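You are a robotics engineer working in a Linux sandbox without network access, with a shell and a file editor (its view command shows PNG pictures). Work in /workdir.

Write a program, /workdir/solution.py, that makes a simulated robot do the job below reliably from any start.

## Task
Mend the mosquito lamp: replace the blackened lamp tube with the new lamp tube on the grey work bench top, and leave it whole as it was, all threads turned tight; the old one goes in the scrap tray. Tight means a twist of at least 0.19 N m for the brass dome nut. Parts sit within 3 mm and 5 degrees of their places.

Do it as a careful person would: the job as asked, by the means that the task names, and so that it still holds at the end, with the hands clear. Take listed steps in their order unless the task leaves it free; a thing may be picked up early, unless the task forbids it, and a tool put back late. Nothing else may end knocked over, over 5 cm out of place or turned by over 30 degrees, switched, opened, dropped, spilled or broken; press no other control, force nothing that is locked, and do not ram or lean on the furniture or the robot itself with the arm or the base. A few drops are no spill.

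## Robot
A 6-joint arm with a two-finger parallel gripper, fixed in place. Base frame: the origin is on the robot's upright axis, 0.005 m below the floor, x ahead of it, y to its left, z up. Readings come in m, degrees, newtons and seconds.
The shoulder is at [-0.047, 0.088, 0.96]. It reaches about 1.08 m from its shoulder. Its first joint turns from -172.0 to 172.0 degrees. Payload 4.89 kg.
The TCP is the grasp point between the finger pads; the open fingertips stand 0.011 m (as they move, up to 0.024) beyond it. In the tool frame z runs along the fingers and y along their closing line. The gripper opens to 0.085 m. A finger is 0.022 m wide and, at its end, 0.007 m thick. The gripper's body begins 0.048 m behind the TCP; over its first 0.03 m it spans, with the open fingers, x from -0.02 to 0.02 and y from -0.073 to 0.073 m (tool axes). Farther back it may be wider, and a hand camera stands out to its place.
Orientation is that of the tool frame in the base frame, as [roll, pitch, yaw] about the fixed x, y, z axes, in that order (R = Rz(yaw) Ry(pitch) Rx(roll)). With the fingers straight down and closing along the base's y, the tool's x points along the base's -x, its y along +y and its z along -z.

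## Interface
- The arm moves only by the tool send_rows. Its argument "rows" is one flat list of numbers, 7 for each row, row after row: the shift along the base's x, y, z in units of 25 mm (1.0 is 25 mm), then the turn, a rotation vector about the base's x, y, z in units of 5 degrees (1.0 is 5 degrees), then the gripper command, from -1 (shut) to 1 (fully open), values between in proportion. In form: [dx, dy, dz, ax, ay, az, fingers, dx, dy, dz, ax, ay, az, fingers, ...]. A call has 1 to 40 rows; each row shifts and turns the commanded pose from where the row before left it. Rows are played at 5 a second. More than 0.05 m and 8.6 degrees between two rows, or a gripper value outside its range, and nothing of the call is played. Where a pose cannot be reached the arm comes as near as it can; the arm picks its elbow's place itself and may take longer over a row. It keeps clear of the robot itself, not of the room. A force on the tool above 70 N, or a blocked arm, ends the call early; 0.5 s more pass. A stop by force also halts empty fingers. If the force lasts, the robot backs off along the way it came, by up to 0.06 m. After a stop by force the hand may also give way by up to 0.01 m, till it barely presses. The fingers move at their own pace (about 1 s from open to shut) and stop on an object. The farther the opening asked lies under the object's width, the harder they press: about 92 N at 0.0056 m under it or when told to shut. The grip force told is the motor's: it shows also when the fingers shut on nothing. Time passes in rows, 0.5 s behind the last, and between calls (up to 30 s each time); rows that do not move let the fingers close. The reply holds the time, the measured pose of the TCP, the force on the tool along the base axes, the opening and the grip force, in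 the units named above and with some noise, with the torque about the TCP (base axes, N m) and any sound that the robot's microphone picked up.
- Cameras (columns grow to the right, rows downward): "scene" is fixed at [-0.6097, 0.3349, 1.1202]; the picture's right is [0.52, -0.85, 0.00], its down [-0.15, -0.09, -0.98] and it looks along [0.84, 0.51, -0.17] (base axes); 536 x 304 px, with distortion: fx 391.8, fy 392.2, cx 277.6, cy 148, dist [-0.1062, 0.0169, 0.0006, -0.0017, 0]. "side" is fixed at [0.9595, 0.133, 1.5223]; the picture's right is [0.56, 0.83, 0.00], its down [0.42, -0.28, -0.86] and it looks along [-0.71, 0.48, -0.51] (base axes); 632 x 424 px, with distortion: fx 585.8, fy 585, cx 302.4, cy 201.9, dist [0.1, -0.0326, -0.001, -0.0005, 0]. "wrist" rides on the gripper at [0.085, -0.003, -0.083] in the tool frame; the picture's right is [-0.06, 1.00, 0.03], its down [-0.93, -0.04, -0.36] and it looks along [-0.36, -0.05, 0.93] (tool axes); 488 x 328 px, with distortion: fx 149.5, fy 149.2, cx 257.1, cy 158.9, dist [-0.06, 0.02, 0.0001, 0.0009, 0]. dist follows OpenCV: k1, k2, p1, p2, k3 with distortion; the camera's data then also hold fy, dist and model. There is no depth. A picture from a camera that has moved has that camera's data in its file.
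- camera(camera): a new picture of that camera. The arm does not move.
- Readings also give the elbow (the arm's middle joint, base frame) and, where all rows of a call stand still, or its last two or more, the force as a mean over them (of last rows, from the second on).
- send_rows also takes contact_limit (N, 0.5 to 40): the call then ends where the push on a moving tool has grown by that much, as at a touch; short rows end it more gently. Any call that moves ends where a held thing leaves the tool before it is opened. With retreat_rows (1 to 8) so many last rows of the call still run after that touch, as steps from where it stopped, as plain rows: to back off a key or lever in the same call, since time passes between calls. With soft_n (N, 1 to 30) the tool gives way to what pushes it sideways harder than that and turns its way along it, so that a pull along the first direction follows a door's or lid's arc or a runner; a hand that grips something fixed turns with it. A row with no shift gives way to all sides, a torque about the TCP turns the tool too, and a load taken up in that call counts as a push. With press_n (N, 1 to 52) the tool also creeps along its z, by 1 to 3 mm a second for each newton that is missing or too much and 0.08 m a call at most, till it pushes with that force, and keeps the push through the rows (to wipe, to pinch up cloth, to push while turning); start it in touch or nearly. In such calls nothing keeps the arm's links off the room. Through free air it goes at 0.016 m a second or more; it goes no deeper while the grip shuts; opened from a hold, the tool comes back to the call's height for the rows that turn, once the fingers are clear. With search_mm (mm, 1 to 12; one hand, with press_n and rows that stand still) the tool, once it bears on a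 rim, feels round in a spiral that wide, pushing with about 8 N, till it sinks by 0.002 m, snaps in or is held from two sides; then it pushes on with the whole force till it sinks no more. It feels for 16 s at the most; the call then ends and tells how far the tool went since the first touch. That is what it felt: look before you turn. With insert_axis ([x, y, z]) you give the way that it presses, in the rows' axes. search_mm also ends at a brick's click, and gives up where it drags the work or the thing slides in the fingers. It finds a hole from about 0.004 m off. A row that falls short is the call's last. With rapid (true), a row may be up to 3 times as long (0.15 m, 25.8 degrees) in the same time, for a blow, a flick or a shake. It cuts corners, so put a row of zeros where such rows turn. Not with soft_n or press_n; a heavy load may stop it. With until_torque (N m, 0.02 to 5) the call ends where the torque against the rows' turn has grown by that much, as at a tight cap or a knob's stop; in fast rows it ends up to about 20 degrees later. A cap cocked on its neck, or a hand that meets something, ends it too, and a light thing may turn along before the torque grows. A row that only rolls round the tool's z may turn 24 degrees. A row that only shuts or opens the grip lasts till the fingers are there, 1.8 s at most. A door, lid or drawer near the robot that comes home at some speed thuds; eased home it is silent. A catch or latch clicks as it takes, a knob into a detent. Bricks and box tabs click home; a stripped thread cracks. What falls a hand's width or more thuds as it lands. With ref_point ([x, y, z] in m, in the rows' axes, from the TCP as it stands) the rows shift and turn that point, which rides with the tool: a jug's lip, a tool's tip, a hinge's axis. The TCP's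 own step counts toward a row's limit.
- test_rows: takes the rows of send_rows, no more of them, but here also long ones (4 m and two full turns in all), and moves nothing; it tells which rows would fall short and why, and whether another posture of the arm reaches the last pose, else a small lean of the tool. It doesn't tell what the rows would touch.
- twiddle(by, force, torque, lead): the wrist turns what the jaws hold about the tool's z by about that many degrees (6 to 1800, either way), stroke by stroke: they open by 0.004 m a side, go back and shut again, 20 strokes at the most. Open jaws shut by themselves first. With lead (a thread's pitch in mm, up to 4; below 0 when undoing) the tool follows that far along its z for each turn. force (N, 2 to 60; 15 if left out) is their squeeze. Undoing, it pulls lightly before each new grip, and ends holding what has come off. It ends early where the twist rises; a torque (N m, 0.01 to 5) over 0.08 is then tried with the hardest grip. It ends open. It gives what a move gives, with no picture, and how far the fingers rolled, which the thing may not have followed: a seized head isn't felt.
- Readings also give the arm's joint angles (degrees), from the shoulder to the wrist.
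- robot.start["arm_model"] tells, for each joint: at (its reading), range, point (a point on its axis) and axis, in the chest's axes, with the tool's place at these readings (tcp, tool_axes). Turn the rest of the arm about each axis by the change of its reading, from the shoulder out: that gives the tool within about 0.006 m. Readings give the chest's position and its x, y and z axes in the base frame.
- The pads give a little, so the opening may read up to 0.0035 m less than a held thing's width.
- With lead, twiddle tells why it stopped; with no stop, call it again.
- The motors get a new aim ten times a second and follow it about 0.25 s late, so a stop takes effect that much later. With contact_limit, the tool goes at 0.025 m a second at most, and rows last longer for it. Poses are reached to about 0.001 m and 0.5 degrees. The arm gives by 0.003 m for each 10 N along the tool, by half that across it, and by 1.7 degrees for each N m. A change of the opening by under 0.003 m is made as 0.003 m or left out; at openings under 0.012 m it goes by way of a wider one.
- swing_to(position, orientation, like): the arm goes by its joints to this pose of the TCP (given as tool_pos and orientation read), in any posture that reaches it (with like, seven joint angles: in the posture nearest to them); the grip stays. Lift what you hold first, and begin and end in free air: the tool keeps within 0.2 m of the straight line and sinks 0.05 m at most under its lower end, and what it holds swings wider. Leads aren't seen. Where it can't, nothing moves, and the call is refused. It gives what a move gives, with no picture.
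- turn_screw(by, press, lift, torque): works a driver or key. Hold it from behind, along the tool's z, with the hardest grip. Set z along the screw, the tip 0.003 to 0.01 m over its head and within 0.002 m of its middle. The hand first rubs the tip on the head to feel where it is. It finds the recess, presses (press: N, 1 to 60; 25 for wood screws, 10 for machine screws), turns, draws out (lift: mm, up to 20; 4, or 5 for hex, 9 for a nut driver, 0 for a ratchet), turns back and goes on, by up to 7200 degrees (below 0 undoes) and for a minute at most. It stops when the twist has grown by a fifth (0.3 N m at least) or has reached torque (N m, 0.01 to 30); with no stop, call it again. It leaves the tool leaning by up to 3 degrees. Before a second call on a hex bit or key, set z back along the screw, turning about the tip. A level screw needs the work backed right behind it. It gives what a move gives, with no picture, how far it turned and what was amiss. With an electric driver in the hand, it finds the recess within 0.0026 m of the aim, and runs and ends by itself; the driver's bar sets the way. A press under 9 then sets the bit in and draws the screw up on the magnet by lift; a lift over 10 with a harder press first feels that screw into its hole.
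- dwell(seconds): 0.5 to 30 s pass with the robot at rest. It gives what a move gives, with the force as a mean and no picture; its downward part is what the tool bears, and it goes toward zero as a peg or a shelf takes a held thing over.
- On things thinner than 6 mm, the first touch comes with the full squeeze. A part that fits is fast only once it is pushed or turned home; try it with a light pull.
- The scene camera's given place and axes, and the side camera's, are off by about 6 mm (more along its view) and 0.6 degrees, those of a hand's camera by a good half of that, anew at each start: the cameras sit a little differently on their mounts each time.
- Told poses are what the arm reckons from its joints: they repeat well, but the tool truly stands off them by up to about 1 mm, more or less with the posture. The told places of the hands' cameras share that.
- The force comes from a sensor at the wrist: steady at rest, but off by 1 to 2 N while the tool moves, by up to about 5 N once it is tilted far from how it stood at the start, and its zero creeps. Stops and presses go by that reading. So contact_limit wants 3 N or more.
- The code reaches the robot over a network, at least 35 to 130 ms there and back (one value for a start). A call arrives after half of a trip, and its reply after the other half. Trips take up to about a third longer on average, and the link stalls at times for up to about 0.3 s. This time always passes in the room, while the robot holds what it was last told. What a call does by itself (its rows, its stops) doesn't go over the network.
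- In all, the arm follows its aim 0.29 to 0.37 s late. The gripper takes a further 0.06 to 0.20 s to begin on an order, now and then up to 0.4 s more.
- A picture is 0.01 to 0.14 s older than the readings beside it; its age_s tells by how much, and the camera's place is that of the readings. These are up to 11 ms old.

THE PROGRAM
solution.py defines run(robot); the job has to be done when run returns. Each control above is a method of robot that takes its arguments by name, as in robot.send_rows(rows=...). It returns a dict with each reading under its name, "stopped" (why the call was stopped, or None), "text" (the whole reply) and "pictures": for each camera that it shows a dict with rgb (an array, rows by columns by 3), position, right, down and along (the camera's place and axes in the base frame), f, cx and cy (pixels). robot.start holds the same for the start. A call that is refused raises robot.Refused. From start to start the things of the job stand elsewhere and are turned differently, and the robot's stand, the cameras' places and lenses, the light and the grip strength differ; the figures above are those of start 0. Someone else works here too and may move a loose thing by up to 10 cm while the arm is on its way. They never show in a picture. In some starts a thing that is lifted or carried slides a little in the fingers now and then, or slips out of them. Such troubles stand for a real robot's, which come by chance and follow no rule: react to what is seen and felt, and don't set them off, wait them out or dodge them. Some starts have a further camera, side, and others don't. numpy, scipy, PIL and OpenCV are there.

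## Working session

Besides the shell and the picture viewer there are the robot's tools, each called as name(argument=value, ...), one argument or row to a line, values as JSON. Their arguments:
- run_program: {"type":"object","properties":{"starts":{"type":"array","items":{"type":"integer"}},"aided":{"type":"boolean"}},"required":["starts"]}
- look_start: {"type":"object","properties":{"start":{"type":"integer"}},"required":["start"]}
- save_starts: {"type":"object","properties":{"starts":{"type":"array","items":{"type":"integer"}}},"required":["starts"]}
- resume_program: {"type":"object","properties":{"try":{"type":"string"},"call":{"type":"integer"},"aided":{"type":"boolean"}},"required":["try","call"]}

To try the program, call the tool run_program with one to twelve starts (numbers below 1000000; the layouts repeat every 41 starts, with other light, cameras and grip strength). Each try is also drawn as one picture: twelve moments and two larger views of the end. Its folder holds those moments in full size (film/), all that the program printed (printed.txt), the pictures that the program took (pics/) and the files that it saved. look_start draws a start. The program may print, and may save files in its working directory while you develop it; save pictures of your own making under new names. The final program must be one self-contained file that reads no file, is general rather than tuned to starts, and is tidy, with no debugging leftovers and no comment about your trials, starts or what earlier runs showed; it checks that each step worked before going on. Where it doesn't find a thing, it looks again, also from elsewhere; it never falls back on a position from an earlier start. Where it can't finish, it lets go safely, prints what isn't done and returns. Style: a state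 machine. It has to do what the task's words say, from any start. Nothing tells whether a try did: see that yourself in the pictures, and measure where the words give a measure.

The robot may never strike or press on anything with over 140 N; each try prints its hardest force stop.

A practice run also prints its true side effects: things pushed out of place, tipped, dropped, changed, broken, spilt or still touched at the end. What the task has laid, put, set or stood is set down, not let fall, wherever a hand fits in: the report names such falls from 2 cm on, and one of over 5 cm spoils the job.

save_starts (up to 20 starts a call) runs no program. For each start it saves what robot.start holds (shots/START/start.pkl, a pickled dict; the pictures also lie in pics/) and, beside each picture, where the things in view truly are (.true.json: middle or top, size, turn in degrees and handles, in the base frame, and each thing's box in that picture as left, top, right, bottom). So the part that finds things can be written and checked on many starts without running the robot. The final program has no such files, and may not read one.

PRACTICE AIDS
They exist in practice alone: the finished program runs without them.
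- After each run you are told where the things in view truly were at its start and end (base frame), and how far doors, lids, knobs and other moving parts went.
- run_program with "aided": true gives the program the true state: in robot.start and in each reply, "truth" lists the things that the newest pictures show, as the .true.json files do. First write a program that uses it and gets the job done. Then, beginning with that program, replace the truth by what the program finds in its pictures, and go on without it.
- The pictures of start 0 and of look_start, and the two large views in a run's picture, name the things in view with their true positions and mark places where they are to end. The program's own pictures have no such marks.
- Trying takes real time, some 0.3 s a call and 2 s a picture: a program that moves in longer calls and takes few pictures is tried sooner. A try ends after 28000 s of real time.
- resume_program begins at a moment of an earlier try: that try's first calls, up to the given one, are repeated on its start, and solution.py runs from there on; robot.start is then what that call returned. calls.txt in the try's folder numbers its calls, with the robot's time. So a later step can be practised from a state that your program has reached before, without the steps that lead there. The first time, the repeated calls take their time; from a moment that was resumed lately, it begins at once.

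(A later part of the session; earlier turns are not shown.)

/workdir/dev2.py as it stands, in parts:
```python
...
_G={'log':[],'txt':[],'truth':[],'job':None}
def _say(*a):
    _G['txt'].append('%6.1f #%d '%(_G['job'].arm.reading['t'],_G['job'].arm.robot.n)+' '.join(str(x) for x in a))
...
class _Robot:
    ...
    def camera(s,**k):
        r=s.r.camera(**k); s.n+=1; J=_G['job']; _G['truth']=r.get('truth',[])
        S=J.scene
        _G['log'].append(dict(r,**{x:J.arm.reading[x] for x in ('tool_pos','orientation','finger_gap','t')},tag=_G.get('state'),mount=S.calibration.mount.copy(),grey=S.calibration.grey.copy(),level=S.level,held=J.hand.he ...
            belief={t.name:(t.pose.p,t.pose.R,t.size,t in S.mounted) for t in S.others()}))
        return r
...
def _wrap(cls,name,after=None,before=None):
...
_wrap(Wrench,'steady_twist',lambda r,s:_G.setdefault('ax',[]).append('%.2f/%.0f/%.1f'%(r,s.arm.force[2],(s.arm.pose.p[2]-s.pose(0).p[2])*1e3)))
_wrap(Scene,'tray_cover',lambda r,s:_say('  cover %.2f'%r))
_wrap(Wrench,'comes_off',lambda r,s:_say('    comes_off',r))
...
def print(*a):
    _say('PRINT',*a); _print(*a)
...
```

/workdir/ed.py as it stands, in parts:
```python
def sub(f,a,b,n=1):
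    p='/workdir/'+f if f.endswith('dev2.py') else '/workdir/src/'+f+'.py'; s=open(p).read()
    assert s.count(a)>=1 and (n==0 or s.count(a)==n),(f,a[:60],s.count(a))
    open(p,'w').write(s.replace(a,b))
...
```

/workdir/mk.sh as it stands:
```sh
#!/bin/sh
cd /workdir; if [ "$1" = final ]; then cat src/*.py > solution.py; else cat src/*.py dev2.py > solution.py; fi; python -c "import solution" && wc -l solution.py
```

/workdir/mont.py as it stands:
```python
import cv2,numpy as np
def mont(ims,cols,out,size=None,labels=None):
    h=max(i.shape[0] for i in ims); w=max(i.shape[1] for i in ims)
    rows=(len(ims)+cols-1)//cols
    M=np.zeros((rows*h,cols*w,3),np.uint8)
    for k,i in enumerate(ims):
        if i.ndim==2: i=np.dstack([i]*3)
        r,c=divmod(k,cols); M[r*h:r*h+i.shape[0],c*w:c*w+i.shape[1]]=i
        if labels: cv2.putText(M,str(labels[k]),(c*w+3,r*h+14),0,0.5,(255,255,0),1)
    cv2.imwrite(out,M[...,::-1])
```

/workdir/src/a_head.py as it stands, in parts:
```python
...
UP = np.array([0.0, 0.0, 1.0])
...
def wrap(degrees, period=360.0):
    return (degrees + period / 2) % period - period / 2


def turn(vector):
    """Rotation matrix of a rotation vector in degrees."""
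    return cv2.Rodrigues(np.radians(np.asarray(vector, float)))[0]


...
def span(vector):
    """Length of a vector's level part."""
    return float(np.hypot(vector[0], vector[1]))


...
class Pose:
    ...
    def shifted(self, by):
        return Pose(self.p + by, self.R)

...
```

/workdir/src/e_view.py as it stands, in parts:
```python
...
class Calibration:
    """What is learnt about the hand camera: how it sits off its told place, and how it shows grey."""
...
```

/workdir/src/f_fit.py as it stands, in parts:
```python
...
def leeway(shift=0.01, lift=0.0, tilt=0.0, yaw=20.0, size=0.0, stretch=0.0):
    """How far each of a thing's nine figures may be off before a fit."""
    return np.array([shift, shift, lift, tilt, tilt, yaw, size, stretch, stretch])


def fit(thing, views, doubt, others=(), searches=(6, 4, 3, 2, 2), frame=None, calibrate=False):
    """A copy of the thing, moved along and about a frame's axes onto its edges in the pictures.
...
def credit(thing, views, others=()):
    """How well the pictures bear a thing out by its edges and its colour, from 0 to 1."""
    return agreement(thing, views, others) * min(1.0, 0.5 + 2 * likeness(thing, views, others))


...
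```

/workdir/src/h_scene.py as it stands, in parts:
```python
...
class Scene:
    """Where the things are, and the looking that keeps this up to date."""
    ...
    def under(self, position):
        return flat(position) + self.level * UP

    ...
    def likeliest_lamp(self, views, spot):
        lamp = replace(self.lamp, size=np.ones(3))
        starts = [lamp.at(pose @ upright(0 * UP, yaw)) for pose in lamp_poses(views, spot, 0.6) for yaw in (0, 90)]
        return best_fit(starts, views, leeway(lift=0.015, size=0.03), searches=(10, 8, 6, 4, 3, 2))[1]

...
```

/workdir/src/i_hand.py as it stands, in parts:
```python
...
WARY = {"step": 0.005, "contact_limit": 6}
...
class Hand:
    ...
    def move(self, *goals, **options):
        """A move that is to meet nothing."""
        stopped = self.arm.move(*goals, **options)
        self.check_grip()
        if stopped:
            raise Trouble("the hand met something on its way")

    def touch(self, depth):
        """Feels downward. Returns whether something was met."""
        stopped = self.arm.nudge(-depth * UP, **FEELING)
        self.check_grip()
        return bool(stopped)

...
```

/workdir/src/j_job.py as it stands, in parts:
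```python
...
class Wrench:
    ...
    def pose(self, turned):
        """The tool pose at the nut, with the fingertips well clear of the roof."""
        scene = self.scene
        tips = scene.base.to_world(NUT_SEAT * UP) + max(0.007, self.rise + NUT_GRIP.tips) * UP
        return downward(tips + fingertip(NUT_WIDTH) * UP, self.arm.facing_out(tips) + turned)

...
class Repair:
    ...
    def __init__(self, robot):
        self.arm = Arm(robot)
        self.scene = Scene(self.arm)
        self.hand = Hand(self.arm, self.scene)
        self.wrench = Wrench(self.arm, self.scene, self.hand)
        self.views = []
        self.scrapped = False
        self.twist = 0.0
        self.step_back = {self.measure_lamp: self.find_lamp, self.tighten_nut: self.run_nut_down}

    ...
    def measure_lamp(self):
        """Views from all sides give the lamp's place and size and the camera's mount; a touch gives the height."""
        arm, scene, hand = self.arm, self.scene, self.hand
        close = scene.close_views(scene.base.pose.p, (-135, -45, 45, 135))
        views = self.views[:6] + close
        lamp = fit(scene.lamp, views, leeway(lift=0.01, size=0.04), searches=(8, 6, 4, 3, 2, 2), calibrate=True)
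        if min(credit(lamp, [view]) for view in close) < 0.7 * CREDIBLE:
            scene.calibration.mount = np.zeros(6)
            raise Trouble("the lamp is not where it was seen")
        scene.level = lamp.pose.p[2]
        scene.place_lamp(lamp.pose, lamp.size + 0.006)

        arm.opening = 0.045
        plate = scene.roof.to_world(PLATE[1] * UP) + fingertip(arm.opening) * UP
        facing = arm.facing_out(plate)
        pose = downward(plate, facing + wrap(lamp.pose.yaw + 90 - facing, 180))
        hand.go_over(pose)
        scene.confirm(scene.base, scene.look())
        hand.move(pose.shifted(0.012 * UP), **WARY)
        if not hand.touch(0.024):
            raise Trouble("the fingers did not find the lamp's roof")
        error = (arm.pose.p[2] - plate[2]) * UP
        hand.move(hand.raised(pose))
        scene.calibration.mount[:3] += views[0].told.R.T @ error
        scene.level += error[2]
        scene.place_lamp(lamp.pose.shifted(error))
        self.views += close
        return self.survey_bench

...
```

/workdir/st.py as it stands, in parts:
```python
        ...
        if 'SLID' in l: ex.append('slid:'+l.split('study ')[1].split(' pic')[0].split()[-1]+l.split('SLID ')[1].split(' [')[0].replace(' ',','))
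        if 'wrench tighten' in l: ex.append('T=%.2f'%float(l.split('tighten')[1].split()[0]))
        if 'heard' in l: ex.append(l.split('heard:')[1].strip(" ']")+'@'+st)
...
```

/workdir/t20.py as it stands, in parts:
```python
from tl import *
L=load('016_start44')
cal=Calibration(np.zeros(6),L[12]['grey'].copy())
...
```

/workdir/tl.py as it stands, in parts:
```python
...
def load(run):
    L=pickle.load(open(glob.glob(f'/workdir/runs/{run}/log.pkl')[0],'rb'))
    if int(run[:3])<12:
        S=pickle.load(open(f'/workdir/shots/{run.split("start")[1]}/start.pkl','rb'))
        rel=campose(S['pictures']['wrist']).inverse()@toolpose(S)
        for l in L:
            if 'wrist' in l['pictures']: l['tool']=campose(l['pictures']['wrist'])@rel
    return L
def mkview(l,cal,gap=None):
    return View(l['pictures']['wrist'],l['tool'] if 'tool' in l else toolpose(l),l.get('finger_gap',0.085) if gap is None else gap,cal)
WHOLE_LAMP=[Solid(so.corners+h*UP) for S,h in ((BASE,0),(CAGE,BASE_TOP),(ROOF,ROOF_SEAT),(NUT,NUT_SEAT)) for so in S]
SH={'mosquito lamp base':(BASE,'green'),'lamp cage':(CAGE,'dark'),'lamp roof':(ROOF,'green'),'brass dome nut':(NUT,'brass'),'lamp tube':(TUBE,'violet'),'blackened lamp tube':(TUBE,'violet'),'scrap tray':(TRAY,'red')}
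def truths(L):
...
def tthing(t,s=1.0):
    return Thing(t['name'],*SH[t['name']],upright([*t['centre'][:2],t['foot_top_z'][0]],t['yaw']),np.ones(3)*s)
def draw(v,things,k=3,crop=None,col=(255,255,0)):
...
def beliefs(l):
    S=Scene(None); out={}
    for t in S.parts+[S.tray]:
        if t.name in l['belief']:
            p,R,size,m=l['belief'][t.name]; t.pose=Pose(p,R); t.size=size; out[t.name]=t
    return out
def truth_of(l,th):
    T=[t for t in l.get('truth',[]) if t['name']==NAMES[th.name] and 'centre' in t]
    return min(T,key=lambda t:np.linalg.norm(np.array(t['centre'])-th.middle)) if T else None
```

View /workdir/v/a.png

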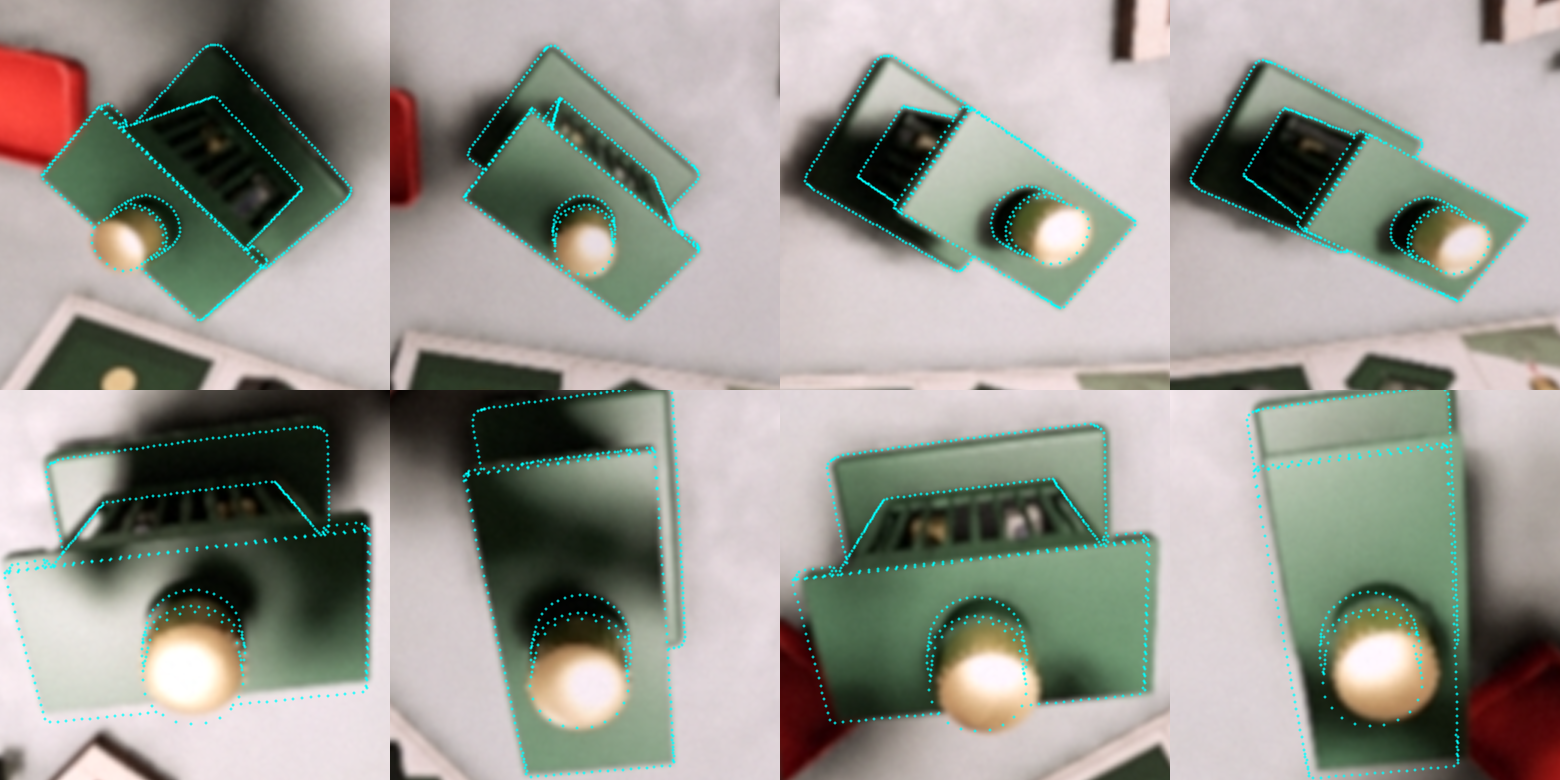

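```bash
cd /workdir && nproc && grep -h "  lamp ERR" runs/01[2-6]*/dev.txt | cut -c10- | sort -u -k9 | head -50; cat > t21.py <<'E'
from tl import *
from multiprocessing import Pool
cv2.setNumThreads(1)
SCHED={'a':[(8,6,4,3,2,2)],'b':[(16,12,10,8,6,6,4,3,2,2)],'c':[(12,12,10,8,6,4),(8,6,4,3,2,2)]}
def job(a):
    run,seed=a
    L=load(run); rng=np.random.default_rng(seed)
    i0=[i for i,l in enumerate(L) if l['tag']=='measure_lamp'][0]
    m=L[-1]['mount'] if run!='016_start44' else np.array([-.00217,.0056+0.003,.0115,0,0.07,0.46])
    cal=Calibration(m.copy(),L[i0]['grey'].copy())
    views=[mkview(l,cal) for l in L[i0-6:i0+4]]
    e=rng.normal(0,1,6)*[0.005,0.005,0.008,0.5,0.5,0.5]
    for v in views: v.told=v.camera@Pose(e[:3],turn(e[3:]))
    cal.mount=np.zeros(6)
    b=beliefs(L[i0])['lamp base']; t=truth_of(L[i0],b); tp=np.array([*t['centre'][:2],t['foot_top_z'][0]])
    S=Scene(None); S.calibration=cal; S.base.pose=b.pose
    lamp=S.likeliest_lamp(views,S.under(tp))
    out='%s %s found %.2f %s'%(run,(e*[1e3,1e3,1e3,1,1,1]).round(1),credit(lamp,views),((lamp.pose.p-tp)*1e3).round())
    for k,sch in SCHED.items():
        cal.mount=np.zeros(6); l=lamp
        for s in sch: l=fit(l,views,leeway(lift=0.01,size=0.04),searches=s,calibrate=True)
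        out+=' | %s %.2f %.1f %.0f'%(k,min(credit(l,[v]) for v in views[6:]),span(l.pose.p-tp)*1e3,(l.pose.p-tp)[2]*1e3)
    return out
runs=[r.split('/')[-1] for r in sorted(glob.glob('runs/01[56]_*'))]
with Pool(4) as p:
    for o in p.imap(job,[(r,i) for i,r in enumerate(runs)]): print(o,flush=True)
E
OMP_NUM_THREADS=1 python t21.py
```

```text
2
6   lamp ERR[43.2 351.5 -12.6] yaw 17.9 tilt 0.0/0 scale 0.889 [0.0 0.0 0.0] [0.0 0.0 0.0]
1   lamp ERR[-0.3 0.4 0.1] yaw -0.3 tilt 0.0/0 scale 0.943 [3.4 0.2 -0.2] [0.1 0.2 0.0]
3   lamp ERR[-0.4 0.4 -0.2] yaw -0.3 tilt 0.0/0 scale 0.948 [3.7 -0.3 -0.4] [0.0 0.2 0.0]
1   lamp ERR[1.0 -0.7 -1.0] yaw -0.4 tilt 0.0/0 scale 0.963 [4.7 -0.1 -4.6] [-0.2 -0.1 0.2]
3   lamp ERR[1.0 -0.6 -1.0] yaw -0.4 tilt 0.0/0 scale 0.963 [4.8 -0.1 -4.5] [-0.2 -0.2 0.2]
5   lamp ERR[1.1 -0.7 -1.3] yaw -0.4 tilt 0.0/0 scale 0.965 [4.6 -0.3 -4.5] [-0.2 -0.1 0.2]
3   lamp ERR[-0.0 1.0 -0.1] yaw -0.3 tilt 0.0/0 scale 0.967 [1.8 3.9 1.3] [0.5 -0.0 -0.0]
1   lamp ERR[-0.1 -0.4 -0.6] yaw -0.1 tilt 0.0/0 scale 0.971 [0.5 1.0 4.8] [-0.2 0.2 0.0]
3   lamp ERR[0.0 1.6 -0.1] yaw -0.3 tilt 0.0/0 scale 0.976 [0.0 4.5 -0.8] [0.1 0.3 0.4]
6   lamp ERR[-33.0 -9.0 -2.2] yaw -1.2 tilt 0.0/0 scale 0.980 [0.0 0.0 0.0] [0.0 0.0 0.0]
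3   lamp ERR[0.5 -0.4 -0.3] yaw 0.5 tilt 0.0/0 scale 0.984 [3.4 0.5 -0.2] [0.2 0.1 0.1]
1   lamp ERR[0.4 -0.6 -0.3] yaw 0.5 tilt 0.0/0 scale 0.985 [3.4 0.6 -0.2] [0.2 0.1 0.1]
3   lamp ERR[-0.1 -0.1 -0.3] yaw 0.1 tilt 0.0/0 scale 0.987 [-0.0 0.3 -2.2] [0.2 0.2 -0.1]
3   lamp ERR[-0.2 0.0 -0.1] yaw 0.1 tilt 0.0/0 scale 0.987 [-0.3 0.5 -2.4] [0.2 0.2 -0.1]
3   lamp ERR[0.3 0.3 -0.1] yaw 0.1 tilt 0.0/0 scale 0.987 [-0.7 2.0 2.4] [-0.2 -0.0 0.0]
3   lamp ERR[0.3 0.6 -0.2] yaw 0.5 tilt 0.0/0 scale 0.994 [-1.6 6.3 3.5] [0.1 0.3 0.3]
1   lamp ERR[-0.9 -0.0 -0.6] yaw 0.5 tilt 0.0/0 scale 0.994 [-1.7 1.7 -0.5] [-0.0 0.5 0.1]
3   lamp ERR[-0.8 -0.0 -0.4] yaw 0.5 tilt 0.0/0 scale 0.994 [-1.7 1.8 -0.7] [-0.0 0.5 0.1]
3   lamp ERR[-1.6 0.7 -2.1] yaw -0.3 tilt 0.0/0 scale 0.995 [4.9 1.7 -1.5] [-0.3 -0.4 -0.1]
3   lamp ERR[-1.6 0.6 -2.1] yaw -0.3 tilt 0.0/0 scale 0.995 [5.0 1.6 -1.4] [-0.3 -0.4 -0.1]
7   lamp ERR[-0.2 0.0 0.2] yaw -0.1 tilt 0.0/0 scale 1.001 [2.9 4.0 -0.9] [0.2 -0.2 0.4]
3   lamp ERR[-0.7 -0.1 -0.9] yaw -0.2 tilt 0.0/0 scale 1.002 [-1.4 -0.6 -1.5] [-0.5 0.1 0.0]
1   lamp ERR[1.0 0.7 0.1] yaw -0.1 tilt 0.0/0 scale 1.002 [1.1 -0.2 1.1] [0.2 0.0 0.2]
1   lamp ERR[-0.2 -0.4 -0.3] yaw -0.3 tilt 0.0/0 scale 1.003 [0.2 -0.9 -2.1] [-0.1 0.5 -0.0]
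3   lamp ERR[0.2 0.3 -1.0] yaw -0.1 tilt 0.0/0 scale 1.003 [1.0 2.0 4.9] [-0.2 0.2 0.1]
1   lamp ERR[-0.1 0.4 -0.7] yaw -0.1 tilt 0.0/0 scale 1.003 [1.4 -0.9 2.2] [-0.5 0.2 0.0]
3   lamp ERR[0.8 0.7 0.0] yaw -0.1 tilt 0.0/0 scale 1.006 [1.0 0.1 1.0] [0.2 0.1 0.2]
3   lamp ERR[-0.4 -0.3 -1.1] yaw -0.0 tilt 0.0/0 scale 1.006 [2.1 -2.2 -0.5] [0.2 0.0 -0.2]
3   lamp ERR[-0.8 -0.4 -0.0] yaw -0.1 tilt 0.0/0 scale 1.007 [-0.4 -2.4 2.0] [-0.1 -0.0 0.2]
1   lamp ERR[-0.2 0.0 -0.1] yaw -0.2 tilt 0.0/0 scale 1.007 [2.6 4.0 -0.8] [0.2 -0.2 0.4]
1   lamp ERR[0.4 -0.3 0.1] yaw 0.2 tilt 0.0/0 scale 1.007 [2.9 -1.8 2.5] [0.1 0.3 0.0]
3   lamp ERR[0.2 0.7 0.9] yaw -0.1 tilt 0.0/0 scale 1.008 [1.9 -0.2 3.8] [-0.3 0.3 0.3]
5   lamp ERR[0.2 -0.1 -0.1] yaw -0.3 tilt 0.0/0 scale 1.009 [0.1 4.2 -0.4] [-0.1 0.4 -0.1]
3   lamp ERR[0.0 0.7 0.8] yaw -0.1 tilt 0.0/0 scale 1.009 [1.7 -0.0 3.8] [-0.3 0.3 0.3]
5   lamp ERR[0.2 -0.1 -0.3] yaw -0.3 tilt 0.0/0 scale 1.010 [-0.1 4.1 -0.6] [-0.1 0.4 -0.1]
7   lamp ERR[-0.4 -0.5 -0.8] yaw 0.2 tilt 0.0/0 scale 1.012 [4.7 1.2 3.0] [0.1 0.2 0.3]
3   lamp ERR[1.1 0.2 -0.9] yaw 0.1 tilt 0.0/0 scale 1.013 [1.4 -0.7 3.7] [0.0 0.4 -0.3]
3   lamp ERR[0.4 -0.4 -0.6] yaw 0.1 tilt 0.0/0 scale 1.014 [3.9 -0.3 -0.5] [-0.1 -0.1 -0.0]
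1   lamp ERR[0.7 -0.2 0.7] yaw -0.4 tilt 0.0/0 scale 1.015 [2.8 -0.1 2.9] [0.3 0.1 -0.4]
3   lamp ERR[-0.9 0.1 -1.2] yaw 0.6 tilt 0.0/0 scale 1.018 [0.0 1.3 2.4] [-0.2 0.0 -0.0]
3   lamp ERR[-0.9 0.1 -1.3] yaw 0.6 tilt 0.0/0 scale 1.018 [0.1 1.1 2.6] [-0.3 -0.0 0.0]
3   lamp ERR[-0.4 0.2 0.3] yaw -0.4 tilt 0.0/0 scale 1.024 [4.4 3.1 1.3] [-0.1 -0.3 0.0]
3   lamp ERR[-0.4 0.2 0.3] yaw -0.4 tilt 0.0/0 scale 1.024 [4.6 3.1 1.1] [-0.1 -0.3 0.0]
3   lamp ERR[0.3 -0.0 -0.9] yaw -0.2 tilt 0.0/0 scale 1.026 [2.0 -1.9 3.2] [-0.2 0.4 0.0]
1   lamp ERR[0.3 -0.0 -0.7] yaw -0.3 tilt 0.0/0 scale 1.026 [2.1 -1.6 3.1] [-0.2 0.3 0.0]
3   lamp ERR[0.5 -0.8 -0.7] yaw -0.4 tilt 0.0/0 scale 1.026 [2.2 3.2 0.4] [-0.3 0.1 -0.1]
015_start1 [ 0.6 -0.7  5.1  0.1 -0.3  0.2] found 0.70 [ 0. -0. -1.] | a 0.74 0.2 -5 | b 0.74 0.2 -5 | c 0.74 0.2 -6
015_start10 [ 1.7  4.1  2.6 -0.7  0.5  0.2] found 0.34 [-4.  7. -3.] | a 0.72 0.6 -2 | b 0.72 0.6 -2 | c 0.72 0.6 -2
015_start13 [ 0.9 -2.6 -3.3 -1.2  0.9  0.6] found 0.39 [0. 5. 3.] | a 0.69 0.3 1 | b 0.69 0.3 1 | c 0.69 0.3 1
015_start14 [ 10.2 -12.8   3.3  -0.3  -0.2  -0.1] found 0.42 [-10.  -4.  -7.] | a 0.14 10.2 -8 | b 0.74 0.4 -9 | c 0.74 0.4 -10
015_start16 [-3.3 -0.9 13.3  0.3 -0.8 -0. ] found 0.42 [  8.  -0. -13.] | a 0.63 0.7 -12 | b 0.63 0.7 -12 | c 0.63 0.7 -12
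015_start17 [-4.  -6.6 -2.   0.2  0.6  0.1] found 0.42 [ -4.  -4. -11.] | a 0.80 1.8 -4 | b 0.80 1.8 -4 | c 0.80 1.8 -3
015_start19 [  5.3   8.9 -20.4  -0.1   0.5   0.7] found 0.28 [-1.  4.  5.] | a 0.68 0.3 18 | b 0.68 0.3 18 | c 0.68 0.3 20
015_start3 [ 0.   1.5 -2.2 -0.4 -0.2 -0.5] found 0.61 [-1.  0.  9.] | a 0.69 0.9 2 | b 0.69 0.9 2 | c 0.70 0.9 1
015_start5 [ -8.7  -6.7 -10.9  -0.2  -1.2  -0.1] found 0.38 [  7. -16.   6.] | a 0.17 12.8 9 | b 0.78 1.0 6 | c 0.25 3.1 8
015_start9 [ -4.    1.2 -13.3   0.3   0.6  -0.2] found 0.48 [ 1. -2. -3.] | a 0.79 1.1 9 | b 0.79 1.1 9 | c 0.78 1.1 11
016_start17 [-5.5 -3.6 -6.3  0.1 -0.1  0.1] found 0.41 [-5. -4. -4.] | a 0.79 1.7 1 | b 0.79 1.7 1 | c 0.79 1.7 2
016_start41 [ 0.2  6.8  9.8 -0.3 -0.1 -0.3] found 0.49 [  3.  11. -11.] | a 0.20 9.2 -10 | b 0.72 0.8 -7 | c 0.23 6.8 -8
016_start42 [-0.   5.2  5.9  0.4  0.8 -0.6] found 0.52 [-1.  7. -4.] | a 0.77 0.4 -4 | b 0.77 0.4 -4 | c 0.77 0.4 -4
016_start43 [  9.1 -15.4   7.7   0.    0.7   0.2] found 0.35 [-16.  -4.  -9.] | a 0.22 15.2 -11 | b 0.20 9.9 -13 | c 0.20 9.9 -13
016_start44 [  3.5  -4.9 -12.6  -1.5  -0.2   0.6] found 0.40 [ 2.  4. 14.] | a 0.64 0.6 12 | b 0.64 0.6 12 | c 0.64 0.6 11
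016_start45 [-7.2 -4.7  3.2 -0.3  0.3  0.4] found 0.51 [ 4. -4. -5.] | a 0.75 0.6 -5 | b 0.75 0.6 -5 | c 0.75 0.6 -5
016_start46 [-3.   3.2  8.3  0.5  0.9 -0.2] found 0.53 [600. 472.   9.] | a 0.00 763.4 9 | b 0.00 763.4 9 | c 0.00 763.4 9
016_start47 [ 5.5  1.7 -4.3 -0.6 -0.9  0. ] found 0.49 [2. 2. 9.] | a 0.73 1.1 5 | b 0.73 1.1 5 | c 0.73 1.1 5
016_start48 [-2.2 -5.7  5.4 -0.6  1.   0.5] found 0.49 [-2.  0. -9.] | a 0.69 0.9 -8 | b 0.69 0.9 -8 | c 0.69 0.9 -8
016_start49 [-1.9  5.   3.3 -0.3  0.3 -0.7] found 0.44 [ 6.  8. -1.] | a 0.23 5.2 -2 | b 0.75 0.4 -2 | c 0.75 0.4 -2
016_start50 [-1.8  6.  11.2  0.2  0.2 -0.2] found 0.40 [ 2.  8. -7.] | a 0.17 7.2 -11 | b 0.77 1.0 -8 | c 0.77 1.0 -8
016_start54 [  1.8   7.6 -14.3   0.8  -0.   -0.4] found 0.50 [-0. -1.  5.] | a 0.77 1.0 14 | b 0.77 1.0 14 | c 0.77 1.0 16
```

```bash
cd /workdir && python - <<'E'
import re
s=open('t21.py').read()
s=s.replace("SCHED={'a':[(8,6,4,3,2,2)],'b':[(16,12,10,8,6,6,4,3,2,2)],'c':[(12,12,10,8,6,4),(8,6,4,3,2,2)]}","SCHED={'b':[(0,(16,12,10,8,6,6,4,3,2,2))],'d':[(1,(16,12,10,8,6,4,3,2,2)),(0,(16,12,10,8,6,4,3,2,2))]}")
s=s.replace("lamp=S.likeliest_lamp(views,S.under(tp))","lamp=S.likeliest_lamp(views[:6],S.under(tp))").replace("credit(lamp,views),","credit(lamp,views[:6]),")
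s=s.replace("for s in sch: l=fit(l,views,","for n,s in sch: l=fit(l,views[:6]+views[7:9] if n else views,").replace("[0.005,0.005,0.008,0.5,0.5,0.5]","[0.007,0.007,0.008,0.6,0.6,0.6]").replace('Pool(4)','Pool(2)')
open('t21.py','w').write(s)
E
OMP_NUM_THREADS=1 python t21.py
```

```text
015_start1 [ 0.9 -0.9  5.1  0.1 -0.3  0.2] found 0.77 [ 2.  0. -6.] | b 0.74 0.2 -6 | d 0.74 0.2 -6
015_start10 [ 2.4  5.8  2.6 -0.8  0.5  0.3] found 0.52 [-5. 12. -5.] | b 0.72 0.6 -1 | d 0.72 0.6 -1
015_start13 [ 1.3 -3.7 -3.3 -1.5  1.1  0.7] found 0.46 [-2.  9.  1.] | b 0.69 0.3 0 | d 0.69 0.3 0
015_start14 [ 14.3 -17.9   3.3  -0.3  -0.3  -0.1] found 0.56 [-15.  -6.  -7.] | b 0.14 17.6 -9 | d 0.74 0.4 -13
015_start16 [-4.6 -1.2 13.3  0.4 -1.  -0. ] found 0.51 [ 10.  -2. -10.] | b 0.63 0.7 -12 | d 0.63 0.7 -12
015_start17 [-5.6 -9.3 -2.   0.3  0.7  0.1] found 0.66 [-9. -8. -2.] | b 0.79 1.8 -4 | d 0.79 1.8 -4
015_start19 [  7.4  12.4 -20.4  -0.1   0.6   0.8] found 0.36 [-2.  7.  8.] | b 0.68 0.3 20 | d 0.68 0.3 22
015_start3 [ 0.   2.1 -2.2 -0.5 -0.3 -0.6] found 0.62 [2. 2. 5.] | b 0.70 0.9 2 | d 0.70 0.9 2
015_start5 [-12.2  -9.4 -10.9  -0.2  -1.4  -0.1] found 0.49 [  9. -21.   7.] | b 0.15 15.0 8 | d 0.78 1.0 5
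015_start9 [ -5.6   1.7 -13.3   0.4   0.7  -0.3] found 0.63 [ 0. -7. 12.] | b 0.78 1.1 11 | d 0.78 1.1 11
016_start17 [-7.7 -5.1 -6.3  0.2 -0.1  0.1] found 0.64 [ -2. -11.   6.] | b 0.79 1.7 2 | d 0.79 1.7 2
016_start41 [ 0.2  9.5  9.8 -0.3 -0.2 -0.3] found 0.59 [ 5. 14. -9.] | b 0.20 8.5 -8 | d 0.72 0.8 -5
016_start42 [-0.   7.3  5.9  0.4  1.  -0.7] found 0.68 [ 1. 10. -7.] | b 0.77 0.4 -4 | d 0.77 0.4 -3
016_start43 [ 12.8 -21.5   7.7   0.    0.8   0.2] found 0.48 [-23.  -8. -12.] | b 0.17 20.7 -14 | d 0.76 0.7 -16
016_start44 [  4.9  -6.9 -12.6  -1.8  -0.2   0.7] found 0.47 [ 1.  7. 13.] | b 0.64 0.6 11 | d 0.64 0.6 10
016_start45 [-10.   -6.6   3.2  -0.3   0.3   0.5] found 0.68 [ 5. -6. -5.] | b 0.75 0.6 -6 | d 0.75 0.6 -6
016_start46 [-4.2  4.4  8.3  0.6  1.1 -0.2] found 0.59 [ -0.   5. -10.] | b 0.74 0.5 -7 | d 0.74 0.5 -7
016_start47 [ 7.7  2.4 -4.3 -0.8 -1.1  0. ] found 0.56 [4. 4. 7.] | b 0.73 1.1 5 | d 0.73 1.1 5
016_start48 [-3.  -7.9  5.4 -0.7  1.2  0.6] found 0.55 [ -6.  -0. -10.] | b 0.69 0.9 -9 | d 0.69 0.9 -9
016_start49 [-2.6  7.   3.3 -0.4  0.4 -0.9] found 0.53 [ 8. 10. -1.] | b 0.75 0.4 -1 | d 0.75 0.4 -1
016_start50 [-2.5  8.4 11.2  0.2  0.2 -0.3] found 0.58 [  5.  12. -13.] | b 0.36 12.9 -13 | d 0.77 1.0 -7
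016_start54 [  2.5  10.6 -14.3   1.   -0.   -0.5] found 0.62 [-3. -1. 17.] | b 0.77 1.0 17 | d 0.77 1.0 17
```

```bash
cd /workdir && cat ed.py && python - <<'E'
from ed import *
sub('src/j_job.py','''        views = self.views[:6] + close
        lamp = fit(scene.lamp, views, leeway(lift=0.01, size=0.04), searches=(8, 6, 4, 3, 2, 2), calibrate=True)
''','''        lamp, searches = scene.lamp, (16, 12, 10, 8, 6, 4, 3, 2, 2)
        for views in (close[1:3], close):
            lamp = fit(lamp, self.views[:6] + views, leeway(lift=0.01, size=0.04), searches=searches, calibrate=True)
''')
sub('src/j_job.py','''        hand.move(pose.shifted(0.012 * UP), **WARY)
        if not hand.touch(0.024):''','''        hand.move(pose.shifted(0.024 * UP), **WARY)
        if not hand.touch(0.046):''')
sub('src/j_job.py','views[0].told.R.T','close[0].told.R.T')
sub('st.py',"""ex.append('T=%.2f'%float(l.split('tighten')[1].split()[0]))""","""ex.append('T='+l.split('tighten')[1].split()[0][0])
        if 'nutyaw' in l: ex.append('('+l.split('nutyaw')[1].strip()+')')
        if 'cover' in l and 'STATE' not in l: ex.append('c'+l.split()[-1])
        if 'PRINT' in l and 'mended' not in l: ex.append('<'+l.split('PRINT ')[1]+'>')""")
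sub('dev2.py',"_wrap(Scene,'tray_cover'","""def _ny(*a):
    T={t['name']:t for t in _G['truth'] if 'centre' in t}
    if 'brass dome nut' in T and 'mosquito lamp base' in T: _say('  nutyaw %.0f'%wrap(T['brass dome nut']['yaw']-T['mosquito lamp base']['yaw']))
_wrap(Wrench,'approach',lambda r,s,t:_G['state']=='tighten_nut' and _ny())
_wrap(Repair,'inspect',lambda r,s:_ny())
_wrap(Scene,'tray_cover'""")
E
./mk.sh
```

```text
def sub(f,a,b,n=1):
    p='/workdir/'+f if f.endswith('dev2.py') else '/workdir/src/'+f+'.py'; s=open(p).read()
    assert s.count(a)>=1 and (n==0 or s.count(a)==n),(f,a[:60],s.count(a))
    open(p,'w').write(s.replace(a,b))
def cut(f,a,b,new):
    p='/workdir/'+f if f.endswith('dev2.py') else '/workdir/src/'+f+'.py'; s=open(p).read()
    i=s.index(a); j=s.index(b,i+1) if b else len(s)
    open(p,'w').write(s[:i]+new+s[j:])
1761 solution.pyTraceback (most recent call last):
  File "<stdin>", line 2, in <module>
  File "/workdir/ed.py", line 2, in sub
    p='/workdir/'+f if f.endswith('dev2.py') else '/workdir/src/'+f+'.py'; s=open(p).read()
                                                                             ~~~~^^^
FileNotFoundError: [Errno 2] No such file or directory: '/workdir/src/src/j_job.py.py'
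```

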